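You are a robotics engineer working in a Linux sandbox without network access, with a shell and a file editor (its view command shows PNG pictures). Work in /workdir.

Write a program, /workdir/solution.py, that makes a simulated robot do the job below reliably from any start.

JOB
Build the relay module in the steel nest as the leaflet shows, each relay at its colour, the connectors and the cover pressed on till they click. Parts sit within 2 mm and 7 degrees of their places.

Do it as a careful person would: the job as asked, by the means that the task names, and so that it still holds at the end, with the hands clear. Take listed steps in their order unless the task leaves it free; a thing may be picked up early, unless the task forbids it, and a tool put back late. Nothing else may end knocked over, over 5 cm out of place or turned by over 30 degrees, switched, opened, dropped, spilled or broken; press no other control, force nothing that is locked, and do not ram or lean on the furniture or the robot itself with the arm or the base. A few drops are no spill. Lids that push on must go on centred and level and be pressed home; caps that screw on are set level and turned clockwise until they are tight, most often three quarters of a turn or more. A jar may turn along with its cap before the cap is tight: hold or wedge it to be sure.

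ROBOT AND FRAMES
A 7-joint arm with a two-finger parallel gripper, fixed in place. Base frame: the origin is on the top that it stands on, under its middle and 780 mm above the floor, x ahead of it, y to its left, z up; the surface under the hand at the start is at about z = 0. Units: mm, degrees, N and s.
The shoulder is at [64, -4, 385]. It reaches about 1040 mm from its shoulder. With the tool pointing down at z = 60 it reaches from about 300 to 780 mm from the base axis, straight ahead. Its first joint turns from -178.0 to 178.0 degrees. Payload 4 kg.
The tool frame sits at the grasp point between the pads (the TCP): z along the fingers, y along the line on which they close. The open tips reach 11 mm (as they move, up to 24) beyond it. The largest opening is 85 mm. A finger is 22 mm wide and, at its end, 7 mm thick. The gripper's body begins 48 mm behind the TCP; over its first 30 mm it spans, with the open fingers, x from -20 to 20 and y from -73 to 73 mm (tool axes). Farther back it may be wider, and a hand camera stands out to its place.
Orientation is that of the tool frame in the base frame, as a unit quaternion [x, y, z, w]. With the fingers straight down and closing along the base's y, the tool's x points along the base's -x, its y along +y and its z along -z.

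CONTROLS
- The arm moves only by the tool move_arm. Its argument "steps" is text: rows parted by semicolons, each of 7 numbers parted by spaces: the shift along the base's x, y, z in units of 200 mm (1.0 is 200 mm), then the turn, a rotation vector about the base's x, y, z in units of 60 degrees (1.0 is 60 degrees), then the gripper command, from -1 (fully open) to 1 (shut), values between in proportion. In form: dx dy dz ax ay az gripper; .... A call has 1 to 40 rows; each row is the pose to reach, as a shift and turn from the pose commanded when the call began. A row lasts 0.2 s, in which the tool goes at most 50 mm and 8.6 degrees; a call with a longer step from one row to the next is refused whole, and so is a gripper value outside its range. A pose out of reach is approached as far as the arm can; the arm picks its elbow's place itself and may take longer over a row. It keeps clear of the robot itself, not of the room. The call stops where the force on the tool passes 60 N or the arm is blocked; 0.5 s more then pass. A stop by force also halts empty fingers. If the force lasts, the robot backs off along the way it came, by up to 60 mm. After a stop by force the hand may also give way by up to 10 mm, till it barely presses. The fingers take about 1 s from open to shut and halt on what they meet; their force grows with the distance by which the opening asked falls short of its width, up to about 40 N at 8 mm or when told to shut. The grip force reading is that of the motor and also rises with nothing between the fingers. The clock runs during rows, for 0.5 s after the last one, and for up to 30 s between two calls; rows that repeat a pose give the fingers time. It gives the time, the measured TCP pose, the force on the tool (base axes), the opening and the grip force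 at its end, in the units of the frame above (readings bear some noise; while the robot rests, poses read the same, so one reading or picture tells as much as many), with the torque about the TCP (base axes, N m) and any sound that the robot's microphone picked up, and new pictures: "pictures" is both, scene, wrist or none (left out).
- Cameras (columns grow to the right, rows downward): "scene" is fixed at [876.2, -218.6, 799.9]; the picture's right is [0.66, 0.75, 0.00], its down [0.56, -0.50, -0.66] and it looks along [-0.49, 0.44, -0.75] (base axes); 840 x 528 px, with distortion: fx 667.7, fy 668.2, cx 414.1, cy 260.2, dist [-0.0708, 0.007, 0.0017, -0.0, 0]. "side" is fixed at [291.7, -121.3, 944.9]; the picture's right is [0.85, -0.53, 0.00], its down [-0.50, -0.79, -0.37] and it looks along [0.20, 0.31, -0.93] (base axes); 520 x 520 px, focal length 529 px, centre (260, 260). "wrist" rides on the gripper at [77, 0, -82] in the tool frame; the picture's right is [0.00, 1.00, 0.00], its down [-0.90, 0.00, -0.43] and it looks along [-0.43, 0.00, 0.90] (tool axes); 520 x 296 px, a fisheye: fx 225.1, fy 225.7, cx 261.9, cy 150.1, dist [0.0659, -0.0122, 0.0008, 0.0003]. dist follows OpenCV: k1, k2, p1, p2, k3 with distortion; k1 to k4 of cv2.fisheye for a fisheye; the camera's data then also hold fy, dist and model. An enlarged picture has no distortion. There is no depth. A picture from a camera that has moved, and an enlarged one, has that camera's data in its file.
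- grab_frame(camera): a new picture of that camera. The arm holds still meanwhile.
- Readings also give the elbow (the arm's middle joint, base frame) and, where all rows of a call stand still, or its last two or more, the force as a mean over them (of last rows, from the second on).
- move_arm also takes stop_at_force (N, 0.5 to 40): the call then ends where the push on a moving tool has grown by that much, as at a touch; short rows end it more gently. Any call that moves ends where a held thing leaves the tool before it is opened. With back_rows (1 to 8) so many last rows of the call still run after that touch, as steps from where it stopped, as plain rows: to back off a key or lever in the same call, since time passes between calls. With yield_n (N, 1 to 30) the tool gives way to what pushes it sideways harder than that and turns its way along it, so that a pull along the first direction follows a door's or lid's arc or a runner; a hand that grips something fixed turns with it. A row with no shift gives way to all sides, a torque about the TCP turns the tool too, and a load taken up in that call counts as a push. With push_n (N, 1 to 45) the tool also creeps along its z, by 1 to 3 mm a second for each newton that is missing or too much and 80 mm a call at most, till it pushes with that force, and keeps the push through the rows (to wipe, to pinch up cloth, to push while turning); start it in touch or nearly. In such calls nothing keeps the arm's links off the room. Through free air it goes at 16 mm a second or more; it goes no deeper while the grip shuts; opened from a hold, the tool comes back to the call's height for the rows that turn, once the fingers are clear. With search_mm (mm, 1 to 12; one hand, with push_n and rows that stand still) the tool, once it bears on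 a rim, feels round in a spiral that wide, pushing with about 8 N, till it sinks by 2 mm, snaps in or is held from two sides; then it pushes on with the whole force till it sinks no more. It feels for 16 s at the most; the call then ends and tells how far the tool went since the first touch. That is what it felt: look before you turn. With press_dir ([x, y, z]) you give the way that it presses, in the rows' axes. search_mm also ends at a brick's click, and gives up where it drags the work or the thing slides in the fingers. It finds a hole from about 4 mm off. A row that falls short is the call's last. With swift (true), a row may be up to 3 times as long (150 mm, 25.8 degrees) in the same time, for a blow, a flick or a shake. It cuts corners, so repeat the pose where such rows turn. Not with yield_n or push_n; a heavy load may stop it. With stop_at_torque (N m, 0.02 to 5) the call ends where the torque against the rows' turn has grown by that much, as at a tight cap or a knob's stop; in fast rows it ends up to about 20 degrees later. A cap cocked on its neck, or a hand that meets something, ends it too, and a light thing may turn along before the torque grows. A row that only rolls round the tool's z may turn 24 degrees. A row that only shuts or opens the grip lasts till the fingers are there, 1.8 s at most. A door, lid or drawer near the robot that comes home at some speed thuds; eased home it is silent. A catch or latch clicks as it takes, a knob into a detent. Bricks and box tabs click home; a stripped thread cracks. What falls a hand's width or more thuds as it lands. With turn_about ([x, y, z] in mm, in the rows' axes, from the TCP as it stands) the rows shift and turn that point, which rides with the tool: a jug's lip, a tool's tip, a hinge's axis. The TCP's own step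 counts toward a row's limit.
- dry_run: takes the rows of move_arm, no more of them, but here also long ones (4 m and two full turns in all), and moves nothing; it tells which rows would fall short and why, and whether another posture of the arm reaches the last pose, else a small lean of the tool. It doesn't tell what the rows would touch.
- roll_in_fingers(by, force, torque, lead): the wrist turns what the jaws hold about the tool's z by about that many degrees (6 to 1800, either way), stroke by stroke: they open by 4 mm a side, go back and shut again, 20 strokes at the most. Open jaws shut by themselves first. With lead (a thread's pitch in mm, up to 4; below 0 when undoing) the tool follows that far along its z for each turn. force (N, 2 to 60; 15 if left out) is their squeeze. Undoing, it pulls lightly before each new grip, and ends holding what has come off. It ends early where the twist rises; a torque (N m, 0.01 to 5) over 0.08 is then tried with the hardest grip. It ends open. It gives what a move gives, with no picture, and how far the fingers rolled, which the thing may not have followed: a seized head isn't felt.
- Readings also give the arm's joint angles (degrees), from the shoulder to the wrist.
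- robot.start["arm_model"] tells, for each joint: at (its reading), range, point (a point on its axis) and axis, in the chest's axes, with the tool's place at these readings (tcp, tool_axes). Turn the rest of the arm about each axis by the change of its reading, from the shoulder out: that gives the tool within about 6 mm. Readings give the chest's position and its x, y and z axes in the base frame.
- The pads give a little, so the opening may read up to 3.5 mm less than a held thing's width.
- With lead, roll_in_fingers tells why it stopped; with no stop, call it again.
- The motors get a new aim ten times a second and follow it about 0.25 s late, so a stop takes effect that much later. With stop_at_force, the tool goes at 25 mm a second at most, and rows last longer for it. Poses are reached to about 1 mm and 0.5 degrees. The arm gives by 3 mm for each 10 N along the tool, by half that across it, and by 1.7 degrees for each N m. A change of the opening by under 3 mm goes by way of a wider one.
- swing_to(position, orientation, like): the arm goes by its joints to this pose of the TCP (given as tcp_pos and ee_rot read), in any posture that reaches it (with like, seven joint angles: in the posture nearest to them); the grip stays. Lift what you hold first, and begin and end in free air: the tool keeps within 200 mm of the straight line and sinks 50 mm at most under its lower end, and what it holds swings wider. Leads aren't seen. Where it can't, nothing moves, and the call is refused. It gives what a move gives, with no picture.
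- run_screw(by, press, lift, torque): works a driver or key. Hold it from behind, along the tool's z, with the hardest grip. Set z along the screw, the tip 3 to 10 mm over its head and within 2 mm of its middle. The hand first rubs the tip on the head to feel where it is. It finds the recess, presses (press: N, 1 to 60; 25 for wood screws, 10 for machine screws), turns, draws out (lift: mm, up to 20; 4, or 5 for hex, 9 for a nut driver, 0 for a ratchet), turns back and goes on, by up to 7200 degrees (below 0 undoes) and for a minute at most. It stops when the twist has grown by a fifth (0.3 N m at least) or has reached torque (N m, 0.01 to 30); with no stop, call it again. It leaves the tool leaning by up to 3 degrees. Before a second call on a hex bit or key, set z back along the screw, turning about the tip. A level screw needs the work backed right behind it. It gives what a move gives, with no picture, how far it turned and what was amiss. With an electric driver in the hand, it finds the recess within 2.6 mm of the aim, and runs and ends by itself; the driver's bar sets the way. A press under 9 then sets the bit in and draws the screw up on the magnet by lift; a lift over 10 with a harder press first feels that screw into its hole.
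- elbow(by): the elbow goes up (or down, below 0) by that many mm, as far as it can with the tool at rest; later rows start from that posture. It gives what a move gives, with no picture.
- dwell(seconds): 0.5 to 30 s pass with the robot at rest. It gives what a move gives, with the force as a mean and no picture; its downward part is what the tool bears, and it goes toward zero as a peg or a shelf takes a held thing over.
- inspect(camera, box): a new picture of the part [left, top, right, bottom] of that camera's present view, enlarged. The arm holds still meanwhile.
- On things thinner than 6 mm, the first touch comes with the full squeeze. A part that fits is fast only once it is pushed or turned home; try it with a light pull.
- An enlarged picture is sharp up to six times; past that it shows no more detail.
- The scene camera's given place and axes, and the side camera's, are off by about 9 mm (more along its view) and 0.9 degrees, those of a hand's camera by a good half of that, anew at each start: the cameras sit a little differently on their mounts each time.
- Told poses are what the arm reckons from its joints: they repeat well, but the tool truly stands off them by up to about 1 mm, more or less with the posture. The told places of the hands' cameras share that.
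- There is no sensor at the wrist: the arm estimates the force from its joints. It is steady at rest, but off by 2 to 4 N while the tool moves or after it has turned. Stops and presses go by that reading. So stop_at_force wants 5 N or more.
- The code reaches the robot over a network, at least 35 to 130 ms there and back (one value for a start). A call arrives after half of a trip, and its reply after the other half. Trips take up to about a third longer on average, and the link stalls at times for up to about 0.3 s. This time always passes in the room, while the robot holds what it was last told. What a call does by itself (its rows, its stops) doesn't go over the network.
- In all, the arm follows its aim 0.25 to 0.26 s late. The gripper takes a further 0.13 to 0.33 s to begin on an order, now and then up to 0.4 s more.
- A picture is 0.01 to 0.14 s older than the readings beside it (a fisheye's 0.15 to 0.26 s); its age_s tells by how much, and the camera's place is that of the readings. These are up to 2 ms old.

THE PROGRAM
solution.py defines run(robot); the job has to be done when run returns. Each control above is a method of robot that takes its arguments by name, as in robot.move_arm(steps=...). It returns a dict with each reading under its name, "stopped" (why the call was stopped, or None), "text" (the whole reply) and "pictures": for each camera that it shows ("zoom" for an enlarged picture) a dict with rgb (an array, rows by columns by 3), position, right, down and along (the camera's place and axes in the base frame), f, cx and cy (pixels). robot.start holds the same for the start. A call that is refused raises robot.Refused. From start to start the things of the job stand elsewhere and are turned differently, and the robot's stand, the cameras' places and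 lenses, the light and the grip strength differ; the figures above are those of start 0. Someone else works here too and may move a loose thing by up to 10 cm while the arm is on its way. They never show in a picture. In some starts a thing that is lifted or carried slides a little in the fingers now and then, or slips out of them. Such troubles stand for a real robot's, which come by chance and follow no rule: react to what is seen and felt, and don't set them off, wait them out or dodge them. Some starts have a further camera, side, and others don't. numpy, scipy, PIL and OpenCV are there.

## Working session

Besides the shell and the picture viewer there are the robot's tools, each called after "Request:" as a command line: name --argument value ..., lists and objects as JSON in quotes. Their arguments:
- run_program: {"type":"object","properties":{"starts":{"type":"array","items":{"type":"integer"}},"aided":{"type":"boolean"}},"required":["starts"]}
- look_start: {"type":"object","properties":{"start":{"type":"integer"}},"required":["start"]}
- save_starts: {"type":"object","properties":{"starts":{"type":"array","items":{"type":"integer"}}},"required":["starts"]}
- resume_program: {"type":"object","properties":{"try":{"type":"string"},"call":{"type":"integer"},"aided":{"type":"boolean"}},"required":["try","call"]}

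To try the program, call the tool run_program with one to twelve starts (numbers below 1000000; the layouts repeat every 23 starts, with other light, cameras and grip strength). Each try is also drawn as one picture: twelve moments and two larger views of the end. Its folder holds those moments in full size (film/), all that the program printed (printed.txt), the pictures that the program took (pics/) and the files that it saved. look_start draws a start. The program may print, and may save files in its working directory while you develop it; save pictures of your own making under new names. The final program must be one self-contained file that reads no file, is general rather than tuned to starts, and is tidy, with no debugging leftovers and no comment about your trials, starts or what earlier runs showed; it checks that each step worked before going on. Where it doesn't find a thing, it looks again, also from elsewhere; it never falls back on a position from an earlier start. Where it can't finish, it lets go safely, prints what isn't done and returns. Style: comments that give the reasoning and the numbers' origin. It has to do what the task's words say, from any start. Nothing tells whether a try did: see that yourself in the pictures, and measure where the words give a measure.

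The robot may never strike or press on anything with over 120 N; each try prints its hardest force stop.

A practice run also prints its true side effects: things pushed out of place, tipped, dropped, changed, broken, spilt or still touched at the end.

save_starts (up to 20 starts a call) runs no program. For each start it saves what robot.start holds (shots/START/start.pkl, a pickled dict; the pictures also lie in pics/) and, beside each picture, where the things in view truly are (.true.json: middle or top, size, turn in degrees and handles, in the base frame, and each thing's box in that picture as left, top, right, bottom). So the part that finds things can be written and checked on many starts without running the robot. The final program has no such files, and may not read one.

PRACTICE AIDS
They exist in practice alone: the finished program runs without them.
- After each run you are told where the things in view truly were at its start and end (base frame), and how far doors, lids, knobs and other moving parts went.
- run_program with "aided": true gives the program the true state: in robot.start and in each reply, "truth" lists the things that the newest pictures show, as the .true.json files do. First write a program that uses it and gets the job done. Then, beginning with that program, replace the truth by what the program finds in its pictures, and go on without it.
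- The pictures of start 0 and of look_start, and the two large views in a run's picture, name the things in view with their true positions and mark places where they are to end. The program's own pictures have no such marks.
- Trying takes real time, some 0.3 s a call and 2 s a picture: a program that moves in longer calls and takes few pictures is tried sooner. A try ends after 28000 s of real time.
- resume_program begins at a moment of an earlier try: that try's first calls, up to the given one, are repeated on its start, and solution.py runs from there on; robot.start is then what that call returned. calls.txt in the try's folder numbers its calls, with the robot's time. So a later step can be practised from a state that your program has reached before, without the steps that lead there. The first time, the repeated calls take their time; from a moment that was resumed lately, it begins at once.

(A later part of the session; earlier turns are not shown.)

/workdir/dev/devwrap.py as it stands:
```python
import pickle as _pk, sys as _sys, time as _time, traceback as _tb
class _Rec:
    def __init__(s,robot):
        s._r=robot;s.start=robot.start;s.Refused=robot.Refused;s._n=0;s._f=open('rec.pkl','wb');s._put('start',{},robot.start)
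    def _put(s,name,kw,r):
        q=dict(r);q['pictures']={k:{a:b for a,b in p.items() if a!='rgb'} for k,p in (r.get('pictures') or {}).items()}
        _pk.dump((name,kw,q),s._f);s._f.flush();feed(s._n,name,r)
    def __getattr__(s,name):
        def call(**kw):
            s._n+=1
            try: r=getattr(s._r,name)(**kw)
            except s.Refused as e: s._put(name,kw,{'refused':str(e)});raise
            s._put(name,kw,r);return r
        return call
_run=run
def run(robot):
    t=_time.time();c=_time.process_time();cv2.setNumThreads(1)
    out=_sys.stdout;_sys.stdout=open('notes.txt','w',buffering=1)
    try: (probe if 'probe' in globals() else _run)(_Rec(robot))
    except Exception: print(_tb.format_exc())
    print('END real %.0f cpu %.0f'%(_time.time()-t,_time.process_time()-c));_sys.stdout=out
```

```bash
cd /workdir/dev; python odd.py 022 | grep -v "didn't get there (None" | cut -c1-130
```

```text
== 022_start115
110 CHAOS  housing (410.9 234.9 67.9 yaw 22.7 +z 0.2) ERR(-0.1 -0.1 -0.1 y-0 t0)
167 TOUCH housing 4.18 [0.12 -0.22 4.18] 0.50 False
266 CHAOS white relay (440.7 235.0 84.1 yaw -179.8 +z 0.1) ERR(-0.3 0.0 0.1 y-1 t0)
319 stock white relay (440.8 234.8 54.5 yaw -176.7 +z 0.0) ERR(-0.2 -0.2 12.5 y3 t0) 0.37
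348 CHAOS blue relay (575.4 204.1 72.6 yaw 119.3 +z 0.2) ERR(0.4 0.1 -0.4 y-1 t0)
457 side; 487 side; 496 blocked [-0.16 0.15 -0.02 -0.03 0.11 0.11]
blue relay: the fingers are 0.0 mm apart, not 24
547 stock blue relay (760.5 33.8 4.0 yaw 118.2 -x 0.0) ERR(-5.5 7.8 0.0 t0) 0.31
564 side; 608 CHAOS blue relay (518.4 151.7 75.6 yaw 149.8 +z 0.3) ERR(0.4 -0.3 0.6 y-0 t0)
678 side; 781 side; 822 CHAOS black relay (536.4 100.8 67.5 yaw 116.8 +z 0.4) ERR(0.4 -0.2 0.5 y-0 t0)
941 CHAOS copper bar (297.7 246.0 70.8 yaw 52.3 +z 0.1) ERR(-0.3 -0.0 0.8 y0 t0)
1028 slide 3.23 [0.6 -0.01 2.67 -0.14 -0.54 -0.18] 1.30 1.20
1062 CHAOS copper bar (449.4 215.2 80.7 yaw 0.1 +z 0.0) ERR(-0.6 0.2 -0.3 y0 t0)
1115 stock copper bar (450.7 213.5 51.5 yaw -179.6 +z 0.0) ERR(0.7 -1.5 12.5 y0 t0) 0.39
1149 CHAOS green connector (518.9 234.5 80.2 yaw 179.8 +z 0.3) ERR(-0.1 0.5 0.2 y-0 t0)
1208 TOUCH connector 2.85 [-0.36 0.51 -1.85] 12.97 True
1234 CHAOS green connector (461.5 258.7 80.6 yaw -0.7 +z 0.4) ERR(0.5 -0.3 -0.4 y0 t0)
1304 side; 1375 examine  cover (701.6 239.4 21.8 yaw 89.9 +z 0.0) ERR(-0.4 -0.6 -0.2 y-0 t0) 0.54 0.96
1390 CHAOS  cover (535.1 235.5 82.2 yaw 149.7 +z 0.4) ERR(0.1 -0.5 0.2 y-0 t0)
1444 stock  cover (853.3 395.5 13.9 yaw 0.2 +z 0.0) ERR(151.3 155.5 -50.1 y-90 t0) 0.30
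1461 examine  cover (870.4 396.7 15.6 yaw -0.1 +z 1.2) ERR(168.4 156.7 -48.4 y90 t1) 0.42 0.51
cover: a thing isn't where it was
cover: it isn't in sight
cover: it isn't in sight
FAILED cover it isn't in sight [([547.0, 248.0, 47.0], 149.0, 33), ([541.0, 241.0, 49.0], 154.0, 33)]
END real 2814 cpu 253
swings 5 snaps T touch -5.82 4.18
== 022_start116
103 CHAOS  housing (571.3 281.7 67.8 yaw 143.2 +z 0.2) ERR(-0.7 -0.3 -0.2 y0 t0)
156 stock  cover (418.7 -140.9 14.0 yaw 45.8 +z 0.0) ERR(50.7 -212.9 -8.0 y90 t0) 0.33
160 TOUCH housing 3.00 [0.67 0.17 3] 0.50 False
257 blocked [0.09 -0.03 4.15 -0.04 -0.1 0.04]
white relay: the fingers met something on the way down
308 stock  cover (419.0 -141.7 13.9 yaw 45.1 +z 0.0) ERR(52.0 -214.7 -8.1 y89 t0) 0.35
378 CHAOS blue relay (534.5 225.5 79.8 yaw 122.3 +z 0.3) ERR(0.5 -0.5 -0.2 y0 t0)
431 stock  cover (406.6 -147.6 14.0 yaw 45.4 +z 0.0) ERR(39.6 -220.6 -8.0 y89 t0) 0.34
487 side; 555 side; 595 CHAOS black relay (559.5 278.3 79.2 yaw -18.6 +z 0.2) ERR(-0.5 0.3 0.2 y0 t-1)
665 side; 709 slide 3.38 [1.37 -1.2 2.73 0.31 0.39 0.02] 0.76 0.80
732 side; 809 CHAOS copper bar (550.7 282.8 80.9 yaw 145.7 +z 0.3) ERR(0.7 -0.2 0.9 y-0 t-1)
862 stock  cover (419.0 -141.5 13.9 yaw 45.3 +z 0.0) ERR(52.0 -214.5 -8.1 y89 t0) 0.32
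862 stock copper bar (552.0 282.0 51.0 yaw 145.7 +z 0.0) ERR(1.0 -0.0 12.0 y-0 t0) 0.54
890 CHAOS copper bar (600.1 297.2 74.2 yaw 141.3 +z 2.5) ERR(0.1 0.2 1.2 y0 t-2)
943 stock  cover (411.3 -142.5 14.0 yaw 45.8 +z 0.0) ERR(44.3 -215.5 -8.0 y90 t0) 0.35
bus bar: there is no room to grip it
1009 stock  cover (418.8 -140.9 14.0 yaw 45.5 +z 0.0) ERR(51.8 -213.9 -8.0 y90 t0) 0.34
bus bar: there is no room to grip it
1075 stock  cover (419.1 -141.7 13.9 yaw 45.3 +z 0.0) ERR(52.1 -214.7 -8.1 y89 t0) 0.38
bus bar: there is no room to grip it
FAILED bus bar there is no room to grip it [([551.0, 282.0, 39.0], -34.0, 0), ([605.0, 305.0, 2.0], -41.0, 90)]
1115 CHAOS green connector (563.1 164.2 72.1 yaw -2.6 +z 0.0) ERR(-0.9 0.2 0.1 y-1 t0)
1168 stock  cover (411.4 -142.5 14.1 yaw 45.4 +z 0.0) ERR(44.4 -215.5 -7.9 y89 t0) 0.35
1168 stock green connector (599.5 120.9 11.0 yaw 14.3 +z 0.0) ERR(2.5 -2.1 -7.0 t-48) 0.32
1224 side; 1263 CHAOS green connector (467.1 300.9 75.6 yaw 129.9 +z 0.1) ERR(0.1 -0.1 0.6 y1 t0)
1333 side; cover: it isn't in sight
1440 stock  cover (418.6 -141.7 13.9 yaw 45.2 +z 0.0) ERR(51.6 -214.7 -8.1 y89 t0) 0.37
1457 examine  cover (407.5 -152.6 13.9 yaw 46.2 +z 0.0) ERR(40.5 -225.6 -8.1 y-90 t0) 0.43 0.37
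cover: a thing isn't where it was
1509 stock  cover (408.8 -97.5 14.0 yaw 134.9 +z 0.0) ERR(41.8 -170.5 -8.0 y-1 t0) 0.32
1526 examine  cover (396.0 -99.7 14.1 yaw 135.5 +z 0.0) ERR(29.0 -172.7 -7.9 y-1 t0) 0.46 0.09
cover: a thing isn't where it was
cover: it isn't in sight
FAILED cover it isn't in sight [([367.0, 73.0, 22.0], -44.0, 0)]
END real 2912 cpu 350
swings 1 snaps TT touch -5.8 3.0
== 022_start118
104 CHAOS  housing (596.8 301.8 65.5 yaw 146.6 +z 0.2) ERR(0.8 -0.2 0.5 y-0 t0)
300 CHAOS blue relay (560.4 255.0 84.6 yaw 158.7 +z 0.3) ERR(-0.6 0.0 0.6 y-0 t0)
381 CHAOS blue relay (506.4 275.8 83.8 yaw 159.1 +z 0.3) ERR(0.4 -0.2 -0.2 y0 t0)
434 stock blue relay (508.5 279.3 51.4 yaw 160.8 +y 0.0) ERR(0.5 1.3 5.4 y3 t46) 0.38
438 TOUCH blue relay 6.97 [0.53 1.01 6.97] -0.10 False
451 side; 601 CHAOS copper bar (613.5 332.0 73.0 yaw 149.4 +z 5.1) ERR(0.5 -1.0 1.0 y0 t-1)
708 side; 737 examine copper bar (438.4 247.0 49.0 yaw -31.1 +x 0.0) ERR(-1.6 1.0 -0.0 t1) 0.29 -0.04
bus bar: a thing isn't where it was
803 side; 830 examine copper bar (429.0 336.0 33.6 yaw 170.3 -y 41.1) ERR(-9.0 -9.0 16.6 t-16) 0.50 0.55
830 side; 835 recheck copper bar (428.4 336.1 33.6 yaw 171.3 -y 41.1) ERR(-9.6 -8.9 16.6 t-16) [-0.57 0.07 1.03] 0.18
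bus bar: a thing isn't where it was
901 side; 929 side; 975 CHAOS copper bar (526.5 246.4 81.1 yaw -21.2 +z 0.0) ERR(0.5 -0.6 1.1 t-179)
1028 spare copper bar (398.4 588.2 10.2 yaw 45.0 +z 12.8) ERR(-141.6 305.2 -28.8 y66 t13) 0.52
bus bar: there is no room to grip it
FAILED bus bar there is no room to grip it [([520.0, 230.0, 30.0], 159.0, 58), ([540.0, 283.0, 39.0], -21.0, 0)]
1068 CHAOS green connector (578.6 202.6 74.7 yaw -6.2 +z 0.2) ERR(-0.4 -0.4 -0.3 y-0 t0)
1143 recheck green connector (473.4 6.0 18.9 yaw 164.5 +z 0.0) ERR(2.4 0.0 -0.1 y-0 t0) [2.33 0.58 -0.7] 0.18
connector: a thing isn't where it was
1249 side; 1277 side; 1318 CHAOS green connector (469.8 317.7 74.3 yaw 151.9 +z 0.2) ERR(-0.2 -0.3 0.3 y-0 t0)
1388 examine green connector (491.0 328.5 29.4 yaw 66.5 +x 0.0) ERR(-5.0 -23.5 5.4 t-85) 0.29 0.03
connector: a thing isn't where it was
1454 side; 1483 side; 1562 CHAOS  cover (534.1 264.9 91.0 yaw 158.9 +z 0.3) ERR(-0.9 -0.1 -1.0 y-0 t0)
1615 stock  cover (844.5 422.5 14.0 yaw 136.1 +z 0.0) ERR(311.5 156.5 -35.0 y-23 t0) 0.35
END real 2857 cpu 268
swings 2 snaps TT touch -5.76 6.97
== 022_start123
108 CHAOS  housing (613.2 275.0 66.5 yaw 179.7 +z 0.3) ERR(0.2 0.0 -0.5 y-0 t0)
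225 CHAOS white relay (512.3 161.0 74.8 yaw 44.9 +z 0.2) ERR(0.3 -0.0 -0.2 y-0 t0)
344 CHAOS white relay (538.5 207.6 83.7 yaw -9.6 +z 39.9) ERR(-0.5 0.6 1.7 y0 t1)
414 side; 445 side; 550 side; 590 CHAOS blue relay (555.4 301.2 76.9 yaw -112.7 +z 0.2) ERR(-0.6 -0.8 0.9 y0 t0)
660 side; 690 side; 733 hold blue relay (576.5 243.5 85.6 yaw -134.9 +z 0.2) ERR(1.5 0.5 2.6 y0 t0)
black relay: the arm didn't get there (stopped in row 8: the held thing left the tool; the commanded pose is now the measured one)
928 CHAOS copper bar (571.4 213.2 81.9 yaw -180.0 +z 6.9) ERR(0.4 0.2 1.9 y0 t-0)
1034 side; 1065 side; 1073 blocked [1.58 1.39 25.1 0.09 -0.13 -0.1]
bus bar: the fingers met something on the way down
1141 side; 1170 side; bus bar: it found no way there; nothing moved
bus bar: it found no way there; nothing moved
bus bar: it found no way there; nothing moved
FAILED bus bar it found no way there; nothing moved [([479.0, 218.0, 329.0], -114.0, 43), ([569.0, 210.0, 39.0], 45.0, 0)]
Traceback (most recent call last):
  File "solution.py", line 2152, in probe
    try: B.fill(seat)
         ~~~~~~^^^^^^
  File "solution.py", line 2051, in fill
    self.free_hand()
    ~~~~~~~~~~~~~~^^
  File "solution.py", line 2040, in free_hand
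    self.put_down(next(table_poses(bench, Obstacles(bench), held, self.grasp, up),
    ~~~~~~~~~~~~~^^^^^^^^^^^^^^^^^^^^^^^^^^^^^^^^^^^^^^^^^^^^^^^^^^^^^^^^^^^^^^^^^
  File "solution.py", line 1885, in put_down
    self.carry(goal)
    ~~~~~~~~~~^^^^^^
  File "solution.py", line 1865, in carry
    self.scout.travel(over, [(corners.min(axis=0), corners.max(axis=0))], [on])
    ~~~~~~~~~~~~~~~~~^^^^^^^^^^^^^^^^^^^^^^^^^^^^^^^^^^^^^^^^^^^^^^^^^^^^^^^^^^
  File "solution.py", line 1630, in travel
    arm.swing(overhead(target))
    ~~~~~~~~~^^^^^^^^^^^^^^^^^^
  File "solution.py", line 958, in swing
    self.reading = self.robot.swing_to(
                   ~~~~~~~~~~~~~~~~~~~^
  File "solution.py", line 2167, in call
    try: r=getattr(s._r,name)(**kw)
           ~~~~~~~~~~~~~~~~~~^^^^^^
Refused: it found no way there; nothing moved
During handling of the above exception, another exception occurred:
Traceback (most recent call last):
  File "solution.py", line 2175, in run
    try: (probe if 'probe' in globals() else _run)(_Rec(robot))
         ~~~~~~~~~~~~~~~~~~~~~~~~~~~~~~~~~~~~~~~~~^^^^^^^^^^^^^
  File "solution.py", line 2154, in probe
    print('FAILED',seat.name,e,true_of(seat.name));B.free_hand()
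                                                   ~~~~~~~~~~~^^
  File "solution.py", line 2040, in free_hand
    self.put_down(next(table_poses(bench, Obstacles(bench), held, self.grasp, up),
    ~~~~~~~~~~~~~^^^^^^^^^^^^^^^^^^^^^^^^^^^^^^^^^^^^^^^^^^^^^^^^^^^^^^^^^^^^^^^^^
  File "solution.py", line 1885, in put_down
    self.carry(goal)
    ~~~~~~~~~~^^^^^^
  File "solution.py", line 1865, in carry
    self.scout.travel(over, [(corners.min(axis=0), corners.max(axis=0))], [on])
    ~~~~~~~~~~~~~~~~~^^^^^^^^^^^^^^^^^^^^^^^^^^^^^^^^^^^^^^^^^^^^^^^^^^^^^^^^^^
  File "solution.py", line 1630, in travel
    arm.swing(overhead(target))
    ~~~~~~~~~^^^^^^^^^^^^^^^^^^
  File "solution.py", line 958, in swing
    self.reading = self.robot.swing_to(
                   ~~~~~~~~~~~~~~~~~~~^
  File "solution.py", line 2167, in call
    try: r=getattr(s._r,name)(**kw)
           ~~~~~~~~~~~~~~~~~~^^^^^^
Refused: it found no way there; nothing moved
END real 2043 cpu 221
swings 5 snaps  touch -6.1 -0.36
```

```bash
cd /workdir/dev; ls; ls src; wc -l src/*; cat build.py; cat ed.py
```

```text
build.py
calls.py
chaos.py
devnote.py
devwrap.py
e1.py
e2.py
e3.py
e4.py
e5.py
ed.py
env.py
hov.py
lay.py
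lay2.py
lib0.py
lib1.py
m1.py
m2.py
m3.py
mont.py
moved.py
n.sh
odd.py
pics.py
pr.sh
showlog.py
src
t1.py
t10.py
t11.py
t12.py
t13.py
t14.py
t15.py
t16.py
t17.py
t18.py
t19.py
t2.py
t20.py
t21.py
t22.py
t23.py
t24.py
t25.py
t26.py
t27.py
t28.py
t3.py
t4.py
t5.py
t6.py
t7.py
t8.py
t9.py
why.py
00_head.py
10_geometry.py
20_parts.py
25_hand.py
30_view.py
40_fit.py
45_scan.py
50_search.py
55_room.py
60_arm.py
65_bench.py
67_stock.py
70_plan.py
75_look.py
80_job.py
    13 src/00_head.py
    91 src/10_geometry.py
   129 src/20_parts.py
    42 src/25_hand.py
   103 src/30_view.py
   134 src/40_fit.py
    49 src/45_scan.py
   181 src/50_search.py
    68 src/55_room.py
   148 src/60_arm.py
   192 src/65_bench.py
   163 src/67_stock.py
   263 src/70_plan.py
   218 src/75_look.py
   276 src/80_job.py
  2070 total
import sys,glob
src=''.join(open(f).read().rstrip('\n')+'\n\n\n' for f in sorted(glob.glob('/workdir/dev/src/*.py'))).rstrip('\n')+'\n'
if sys.argv[1]=='final': src=''.join(l for l in src.splitlines(True) if not l.rstrip().endswith('# DEV'))
else:
    src+=open('/workdir/dev/devnote.py').read()
    if len(sys.argv)>2: src+=open(sys.argv[2]).read()
    src+=open('/workdir/dev/devwrap.py').read()
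compile(src,'s','exec');open('/workdir/solution.py','w').write(src);print(len(src.splitlines()),'lines')
import glob
def sub(mod,old,new,count=1):
    p=glob.glob(f'/workdir/dev/src/{mod}*.py')[0];s=open(p).read()
    assert old in s,(mod,old)
    open(p,'w').write(s.replace(old,new) if count==0 else s.replace(old,new,count))
def between(mod,a,b,new):
    p=glob.glob(f'/workdir/dev/src/{mod}*.py')[0];s=open(p).read()
    i=s.index(a);j=s.index(b,i) if b else len(s)
    open(p,'w').write(s[:i]+new+s[j:])
```

```bash
cd /workdir/dev; cat src/0* src/1* src/2* src/3* 2>/dev/null | head -c 29000
```

```text
"""Builds the relay module in the steel nest."""

import copy
import functools
import itertools
import math

import cv2
import numpy as np
from scipy import ndimage
from scipy.spatial import cKDTree
from scipy.spatial.transform import Rotation

# ----------------------------------------------------------------------------
# Geometry. A pose is a 4 x 4 matrix; lengths are in mm and angles in degrees.
# ----------------------------------------------------------------------------

UP = np.array([0.0, 0.0, 1.0])
TOOL_DOWN = np.diag([-1.0, 1.0, -1.0])


def turn(axis, angle):
    """Rotation matrix about the axis 'x', 'y' or 'z'."""
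    i, j = {"x": (1, 2), "y": (2, 0), "z": (0, 1)}[axis]
    c, s = math.cos(math.radians(angle)), math.sin(math.radians(angle))
    rot = np.eye(3)
    rot[i, i], rot[i, j], rot[j, i], rot[j, j] = c, -s, s, c
    return rot


def from_rotvec(vector):
    return cv2.Rodrigues(np.radians(np.asarray(vector, float)))[0]


def to_rotvec(rot):
    return Rotation.from_matrix(rot).as_rotvec(degrees=True)


def pose(place=(0.0, 0.0, 0.0), rot=None):
    result = np.eye(4)
    result[:3, 3] = place
    if rot is not None:
        result[:3, :3] = rot
    return result


def inverse(frame):
    return pose(-frame[:3, :3].T @ frame[:3, 3], frame[:3, :3].T)


def apply(frame, points):
    return np.asarray(points, float) @ frame[:3, :3].T + frame[:3, 3]


def shifted(frame, shift):
    return pose(frame[:3, 3] + shift, frame[:3, :3])


def nudge(values):
    """The pose given by three shifts and a rotation vector."""
    return pose(values[:3], from_rotvec(values[3:]))


def moved_by(frame, step):
    """The pose after a shift, and a turn about its own origin, in the base's axes."""
    return pose(frame[:3, 3] + step[:3], from_rotvec(step[3:]) @ frame[:3, :3])


def step_between(frame, other):
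    """The step by which frame is moved to other."""
    return np.r_[other[:3, 3] - frame[:3, 3], to_rotvec(other[:3, :3] @ frame[:3, :3].T)]


def unit(vector):
    return vector / np.maximum(np.linalg.norm(vector, axis=-1, keepdims=True), 1e-9)


def angle_between(a, b):
    return math.degrees(math.acos(np.clip(unit(a) @ unit(b), -1.0, 1.0)))


def shortest_turn(a, b):
    """The least rotation that takes direction a to direction b."""
    return from_rotvec(unit(np.cross(a, b)) * angle_between(a, b))


def heading(vector):
    return math.degrees(math.atan2(vector[1], vector[0]))


def wrap(angle, period=360.0):
    return (angle + period / 2) % period - period / 2


def box_corners(low, high):
    return np.array(list(itertools.product(*zip(low, high))), float)


def box_distance(points, low, high):
    """Signed distance of points from a box that lies along the axes."""
    out = np.maximum(np.asarray(low) - points, points - np.asarray(high))
    return np.linalg.norm(np.maximum(out, 0.0), axis=-1) + np.minimum(out.max(axis=-1), 0.0)


# ----------------------------------------------------------------------------
# The parts. Their sizes are measured on enlarged, calibrated pictures. Each
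# has its origin in its middle, z up as it sits in the module, and y along the
# line on which the fingers close on it.
# ----------------------------------------------------------------------------

class Shape:
    """A part as boxes, with points along the edges that a camera can see."""

    def __init__(self, size, spacing, rounding=0.0):
        self.size = np.array(size, float)
        self.half = self.size / 2
        self.radius = float(np.linalg.norm(self.half))
        self.corners = box_corners(-self.half, self.half)
        self.spacing, self.rounding = spacing, rounding
        self.solids = []
        self.points, self.along, self.face, self.outward, self.other_face = (
            np.zeros((0, 3)) for _ in range(5))
        self.shade, self.printed = np.zeros(0), np.zeros(0, bool)
        self.skin = np.zeros((0, 3))

    def edge(self, a, b, face, outward, shade=0, printed=False):
        """An edge that bounds a face; shade is 1 where that face is the brighter side."""
        count = max(1, round(np.linalg.norm(b - a) / self.spacing))
        points = a + np.outer((np.arange(count) + 0.5) / count, b - a)
        self.points = np.vstack([self.points, points])
        self.along = np.vstack([self.along] + [unit(b - a)] * count)
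        self.face = np.vstack([self.face] + [face] * count)
        self.outward = np.vstack([self.outward] + [outward] * count)
        self.other_face = np.vstack([self.other_face] + [face if printed else outward] * count)
        self.shade = np.r_[self.shade, [shade] * count]
        self.printed = np.r_[self.printed, [printed] * count]

    def rectangle(self, centre, size, face, hole=False, **style):
        """The outline of a face, of a mark on it or of a hole in it."""
        face = np.array(face, float)
        u, v = (np.eye(3)[k] * s / 2 for k, s in zip(np.flatnonzero(face == 0), size))
        for side, run in ((u, v), (-u, v), (v, u), (-v, u)):
            outward = -unit(side) if hole else unit(side)
            self.edge(centre + side - run, centre + side + run, face, outward, **style)

    def block(self, size, foot, top, shade=0):
        """A box between two heights above the part's foot."""
        low = np.array([-size[0] / 2, -size[1] / 2, foot - self.half[2]])
        high = np.array([size[0] / 2, size[1] / 2, top - self.half[2]])
        self.solids.append((low, high))
        self.rectangle(UP * high[2], size, UP, shade=shade)
        self.rectangle(UP * low[2], size, -UP)
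        for x, y in itertools.product((-1.0, 1.0), repeat=2):
            corner = np.array([x * high[0], y * high[1], 0.0])
            self.edge(corner + UP * low[2], corner + UP * high[2], (x, 0, 0), (0, y, 0))
        grid = np.array(list(itertools.product(
            *(np.linspace(a, b, math.ceil((b - a) / 4) + 1) for a, b in zip(low, high)))))
        self.skin = np.vstack([self.skin, grid[box_distance(grid, low, high) > -0.01]])
        return self

    def points_seen_along(self, sight):
        """A rounded edge shows where the line of sight grazes it, or else in its middle."""
        corner = (self.face + self.other_face) * ~self.printed[:, None]
        grazed = unit(np.cross(self.along, sight))
        grazed *= np.sign(np.sum(grazed * corner, axis=1, keepdims=True))
        outline = np.sum(sight * self.face, axis=1) * np.sum(sight * self.other_face, axis=1) < 0
        return self.points + self.rounding * (np.where(outline[:, None], grazed, unit(corner)) - corner)

    def apart(self, frame, other):
        """How far the corners move, at the most, from one pose to the other."""
        return np.linalg.norm(apply(frame - other, self.corners), axis=1).max()

    def only(self, chosen):
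        """The same shape with only these of its edge points."""
        part = copy.copy(self)
        for name in ("points", "along", "face", "outward", "other_face", "shade", "printed"):
            setattr(part, name, getattr(self, name)[chosen])
        return part

    def pocket(self, x, y, height, size):
        self.rectangle(np.array([x, y, height - self.half[2]]), size, UP, hole=True, shade=1)


NEST_DEPTH = 5.0
BASE_HEIGHT = 16.0      # the housing's body, on which the cover stands
DECK_HEIGHT = 21.0      # its raised middle, with the slots
SLOT_DEPTH = 12.0       # for relays and bus bars
SOCKET_DEPTH = 8.0      # for connectors
RELAY_X = {"white": 9.5, "blue": 28.5, "black": 47.5}   # the colour marks, either side
BAR_Y = 19.5
CONNECTOR_X = 69.0


def nest_shape():
    shape = Shape((190, 100, 23), 6).block((190, 100), 0, 23, shade=1)
    shape.pocket(0, 0, 23, (162, 58))
    return shape


def housing_shape():
    shape = Shape((160, 56, DECK_HEIGHT), 5)
    shape.block((160, 56), 0, BASE_HEIGHT).block((109, 49), BASE_HEIGHT, DECK_HEIGHT, shade=1)
    for side in (-1, 1):
        for x in RELAY_X.values():
            shape.pocket(side * x, 0, DECK_HEIGHT, (9, 25))
        shape.pocket(0, side * BAR_Y, DECK_HEIGHT, (99, 4))
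        shape.pocket(side * CONNECTOR_X, 0, BASE_HEIGHT, (13, 31))
    return shape


def relay_shape():
    """Three contacts at the foot of each broad face tell which end is which."""
    shape = Shape((8, 24, 30), 3.5, rounding=1.2).block((8, 24), 0, 30)
    for side, y in itertools.product((-1, 1), (-7.6, 0, 7.6)):
        shape.rectangle(np.array([4.15 * side, y, -10.7]), (4.5, 8.4), (side, 0, 0), printed=True)
    return shape


def connector_shape():
    """The dark wire holes lie in the upper half, under the slotted screws."""
    shape = Shape((12, 30, 22), 3.5, rounding=1.2).block((12, 30), 0, 22)
    for side, y in itertools.product((-1, 1), (-9.5, 0, 9.5)):
        shape.rectangle(np.array([6.05 * side, y, 5]), (5.7, 6.3), (side, 0, 0),
                        printed=True, shade=-1)
    return shape


NEST, HOUSING, RELAY, CONNECTOR = nest_shape(), housing_shape(), relay_shape(), connector_shape()
BAR = Shape((98, 3, 24), 5, rounding=0.6).block((98, 3), 0, 24)
COVER = Shape((116, 56, 28), 6).block((116, 56), 0, 28)
BOARD = Shape((175, 220, 8), 8).block((175, 220), 0, 8, shade=1)


# ----------------------------------------------------------------------------
# The hand, as boxes in the tool frame: the data sheet's sizes, and the rest
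# measured on pictures of it.
# ----------------------------------------------------------------------------

FULL_OPENING = 85.0


def tip_reach(opening):
    """How far the tips stand beyond the TCP: each swings on a link of 57 mm."""
    return math.sqrt(57.15 ** 2 - (opening / 2 - 5.3) ** 2) - 32.7


def finger_boxes(opening):
    tip, inner = tip_reach(opening), opening / 2
    boxes = []
    for x, y_in, y_out, z_back, z_front in (
            (11, inner, inner + 7.5, tip - 38, tip),                # pad
            (8, inner + 7, inner + 14, tip - 25, tip - 6),          # its backing
            (10, inner + 7, inner + 19, tip - 38, tip - 25),
            (20, inner, inner + 32, tip - 65, tip - 38)):           # knuckle
        boxes.append(((-x, y_in, z_back), (x, y_out, z_front)))
        boxes.append(((-x, -y_out, z_back), (x, -y_in, z_front)))
    return np.array(boxes, float)


def body_boxes(opening):
    wide = 50 + 0.28 * opening
    return np.array([
        ((-20, -wide, -90), (20, wide, -45)),       # links
        ((-33, -42, -150), (33, 42, -60)),          # gripper
        ((-42, -33, -150), (42, 33, -85)),
        ((-62, -20, -135), (-30, 20, -80)),         # plug
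        ((40, -22, -125), (104, 22, -72)),          # camera
        ((30, -47, -185), (76, 47, -140)),          # the arm's own camera
        ((-44, -44, -350), (44, 44, -150))], float)  # wrist


def hand_boxes(opening):
    return np.vstack([finger_boxes(opening), body_boxes(opening)])


# ----------------------------------------------------------------------------
# Pictures
# ----------------------------------------------------------------------------

def told_pose(picture):
    axes = np.column_stack([picture["right"], picture["down"], picture["along"]])
    return pose(picture["position"], Rotation.from_matrix(axes).as_matrix())


class Camera:
    """A lens, and how far the camera truly sits off its told place."""

    # How far the mounts are off along and about each axis, by the robot's description.
    SIGMA = {"wrist": (3, 3, 3, 0.4, 0.4, 0.4), "scene": (4, 4, 8, 0.6, 0.6, 0.6)}

    def __init__(self, name, picture):
        self.name, self.sigma = name, self.SIGMA[name]
        self.lens = picture
        self.fix = np.eye(4)

    def box_around(self, points):
        """The part of the distorted picture that holds these points (camera frame)."""
        lens = self.lens
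        plane = points[:, :2] / np.maximum(points[:, 2:], 1.0)
        radius = np.maximum(np.linalg.norm(plane, axis=1), 1e-6)
        bent = np.arctan(radius) if lens.get("model") == "fisheye" else np.minimum(radius, 1.0)
        k = lens.get("dist", (0.0, 0.0))
        bent = bent * (1 + k[0] * bent ** 2 + k[1] * bent ** 4)
        pixels = plane * (bent / radius)[:, None] * lens["f"] + (lens["cx"], lens["cy"])
        size = np.array(lens["rgb"].shape[1::-1])
        low = np.clip(pixels.min(axis=0), 0, size - 60)
        high = np.clip(pixels.max(axis=0), low + 60, size)
        return [int(v) for v in (*low, *high)]


class View:
    """An enlarged picture, which is a plain pinhole picture."""

    def __init__(self, picture, camera, hand=()):
        self.camera = camera
        self.told = told_pose(picture)
        self.f = float(picture["f"])
        self.centre = np.array([picture["cx"], picture["cy"]]) - 0.5
        self.size = np.array(picture["rgb"].shape[1::-1])
        # Steps of the logarithm don't depend on the exposure; the 12 grey
        # levels added keep the grain in black places from counting as edges.
        self.log = np.log(picture["rgb"].astype(np.float32) + 12.0)
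        self.hand = list(hand)
        coarse = np.dstack(np.meshgrid(*(np.arange(2, n, 5) for n in self.size)))
        far = np.dstack([(coarse - self.centre) / self.f, np.ones(coarse.shape[:2])]) * 3000
        clear = self.shows(apply(self.frame, far.reshape(-1, 3)), border=0).reshape(far.shape[:2])
        clear = cv2.erode(clear.astype(np.float32), None, borderValue=0)
        self.clear = cv2.resize(clear, self.size)       # 0 at the border and behind the hand
        self.likeness = {}

    @property
    def frame(self):
        return self.told @ self.camera.fix

    def pixels(self, seen):
        """Pixels of points given in the camera's frame."""
        return seen[..., :2] / np.maximum(seen[..., 2:], 1.0) * self.f + self.centre

    def project(self, points):
        return self.pixels(apply(inverse(self.frame), points))

    def scale_at(self, point):
        """Pixels to a millimetre."""
        return self.f / max(apply(inverse(self.frame), point)[2], 1.0)

    def shows(self, points, solids=(), border=4):
        """Which points are in the picture and behind neither the hand nor these boxes."""
        pixels = self.project(points)
        shown = np.all((pixels > border) & (pixels < self.size - 1 - border), axis=1)
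        eye = self.frame[:3, 3]
        for frame, low, high in [*self.hand, *solids]:
            local = inverse(frame)
            start = apply(local, eye)
            ray = apply(local, points) - start + 1e-9
            a, b = (low - start) / ray, (high - start) / ray
            enter, leave = np.minimum(a, b).max(axis=1), np.maximum(a, b).min(axis=1)
            shown &= ~((enter < leave) & (enter > 0) & (enter < 1))
        return shown

    def rectify(self, image, plane, cell, count, outside=0.0):
        """The image as it lies on a plane's square grid, centred on the plane's origin."""
        seen = inverse(self.frame) @ plane
        corner = apply(seen, np.array([-1.0, -1.0, 0.0]) * cell * (count - 1) / 2)
        lens = np.array([[self.f, 0, self.centre[0]], [0, self.f, self.centre[1]], [0, 0, 1]])
        warp = lens @ np.column_stack([seen[:3, 0] * cell, seen[:3, 1] * cell, corner])
        return cv2.warpPerspective(image, warp, (count, count), borderValue=(outside,) * 4,
                                   flags=cv2.INTER_LINEAR | cv2.WARP_INVERSE_MAP)


def sample(image, pixels):
    """The image's values at an array of pixels, interpolated."""
    grid = np.ascontiguousarray(pixels, np.float32).reshape(len(pixels), -1, 2)
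    values = np.concatenate([
        cv2.remap(image, grid[i:i + 30000], None, cv2.INTER_LINEAR, borderMode=cv2.BORDER_REPLICATE)
        for i in range(0, len(grid), 30000)])
    return values.reshape(pixels.shape[:-1] + image.shape[2:])
```

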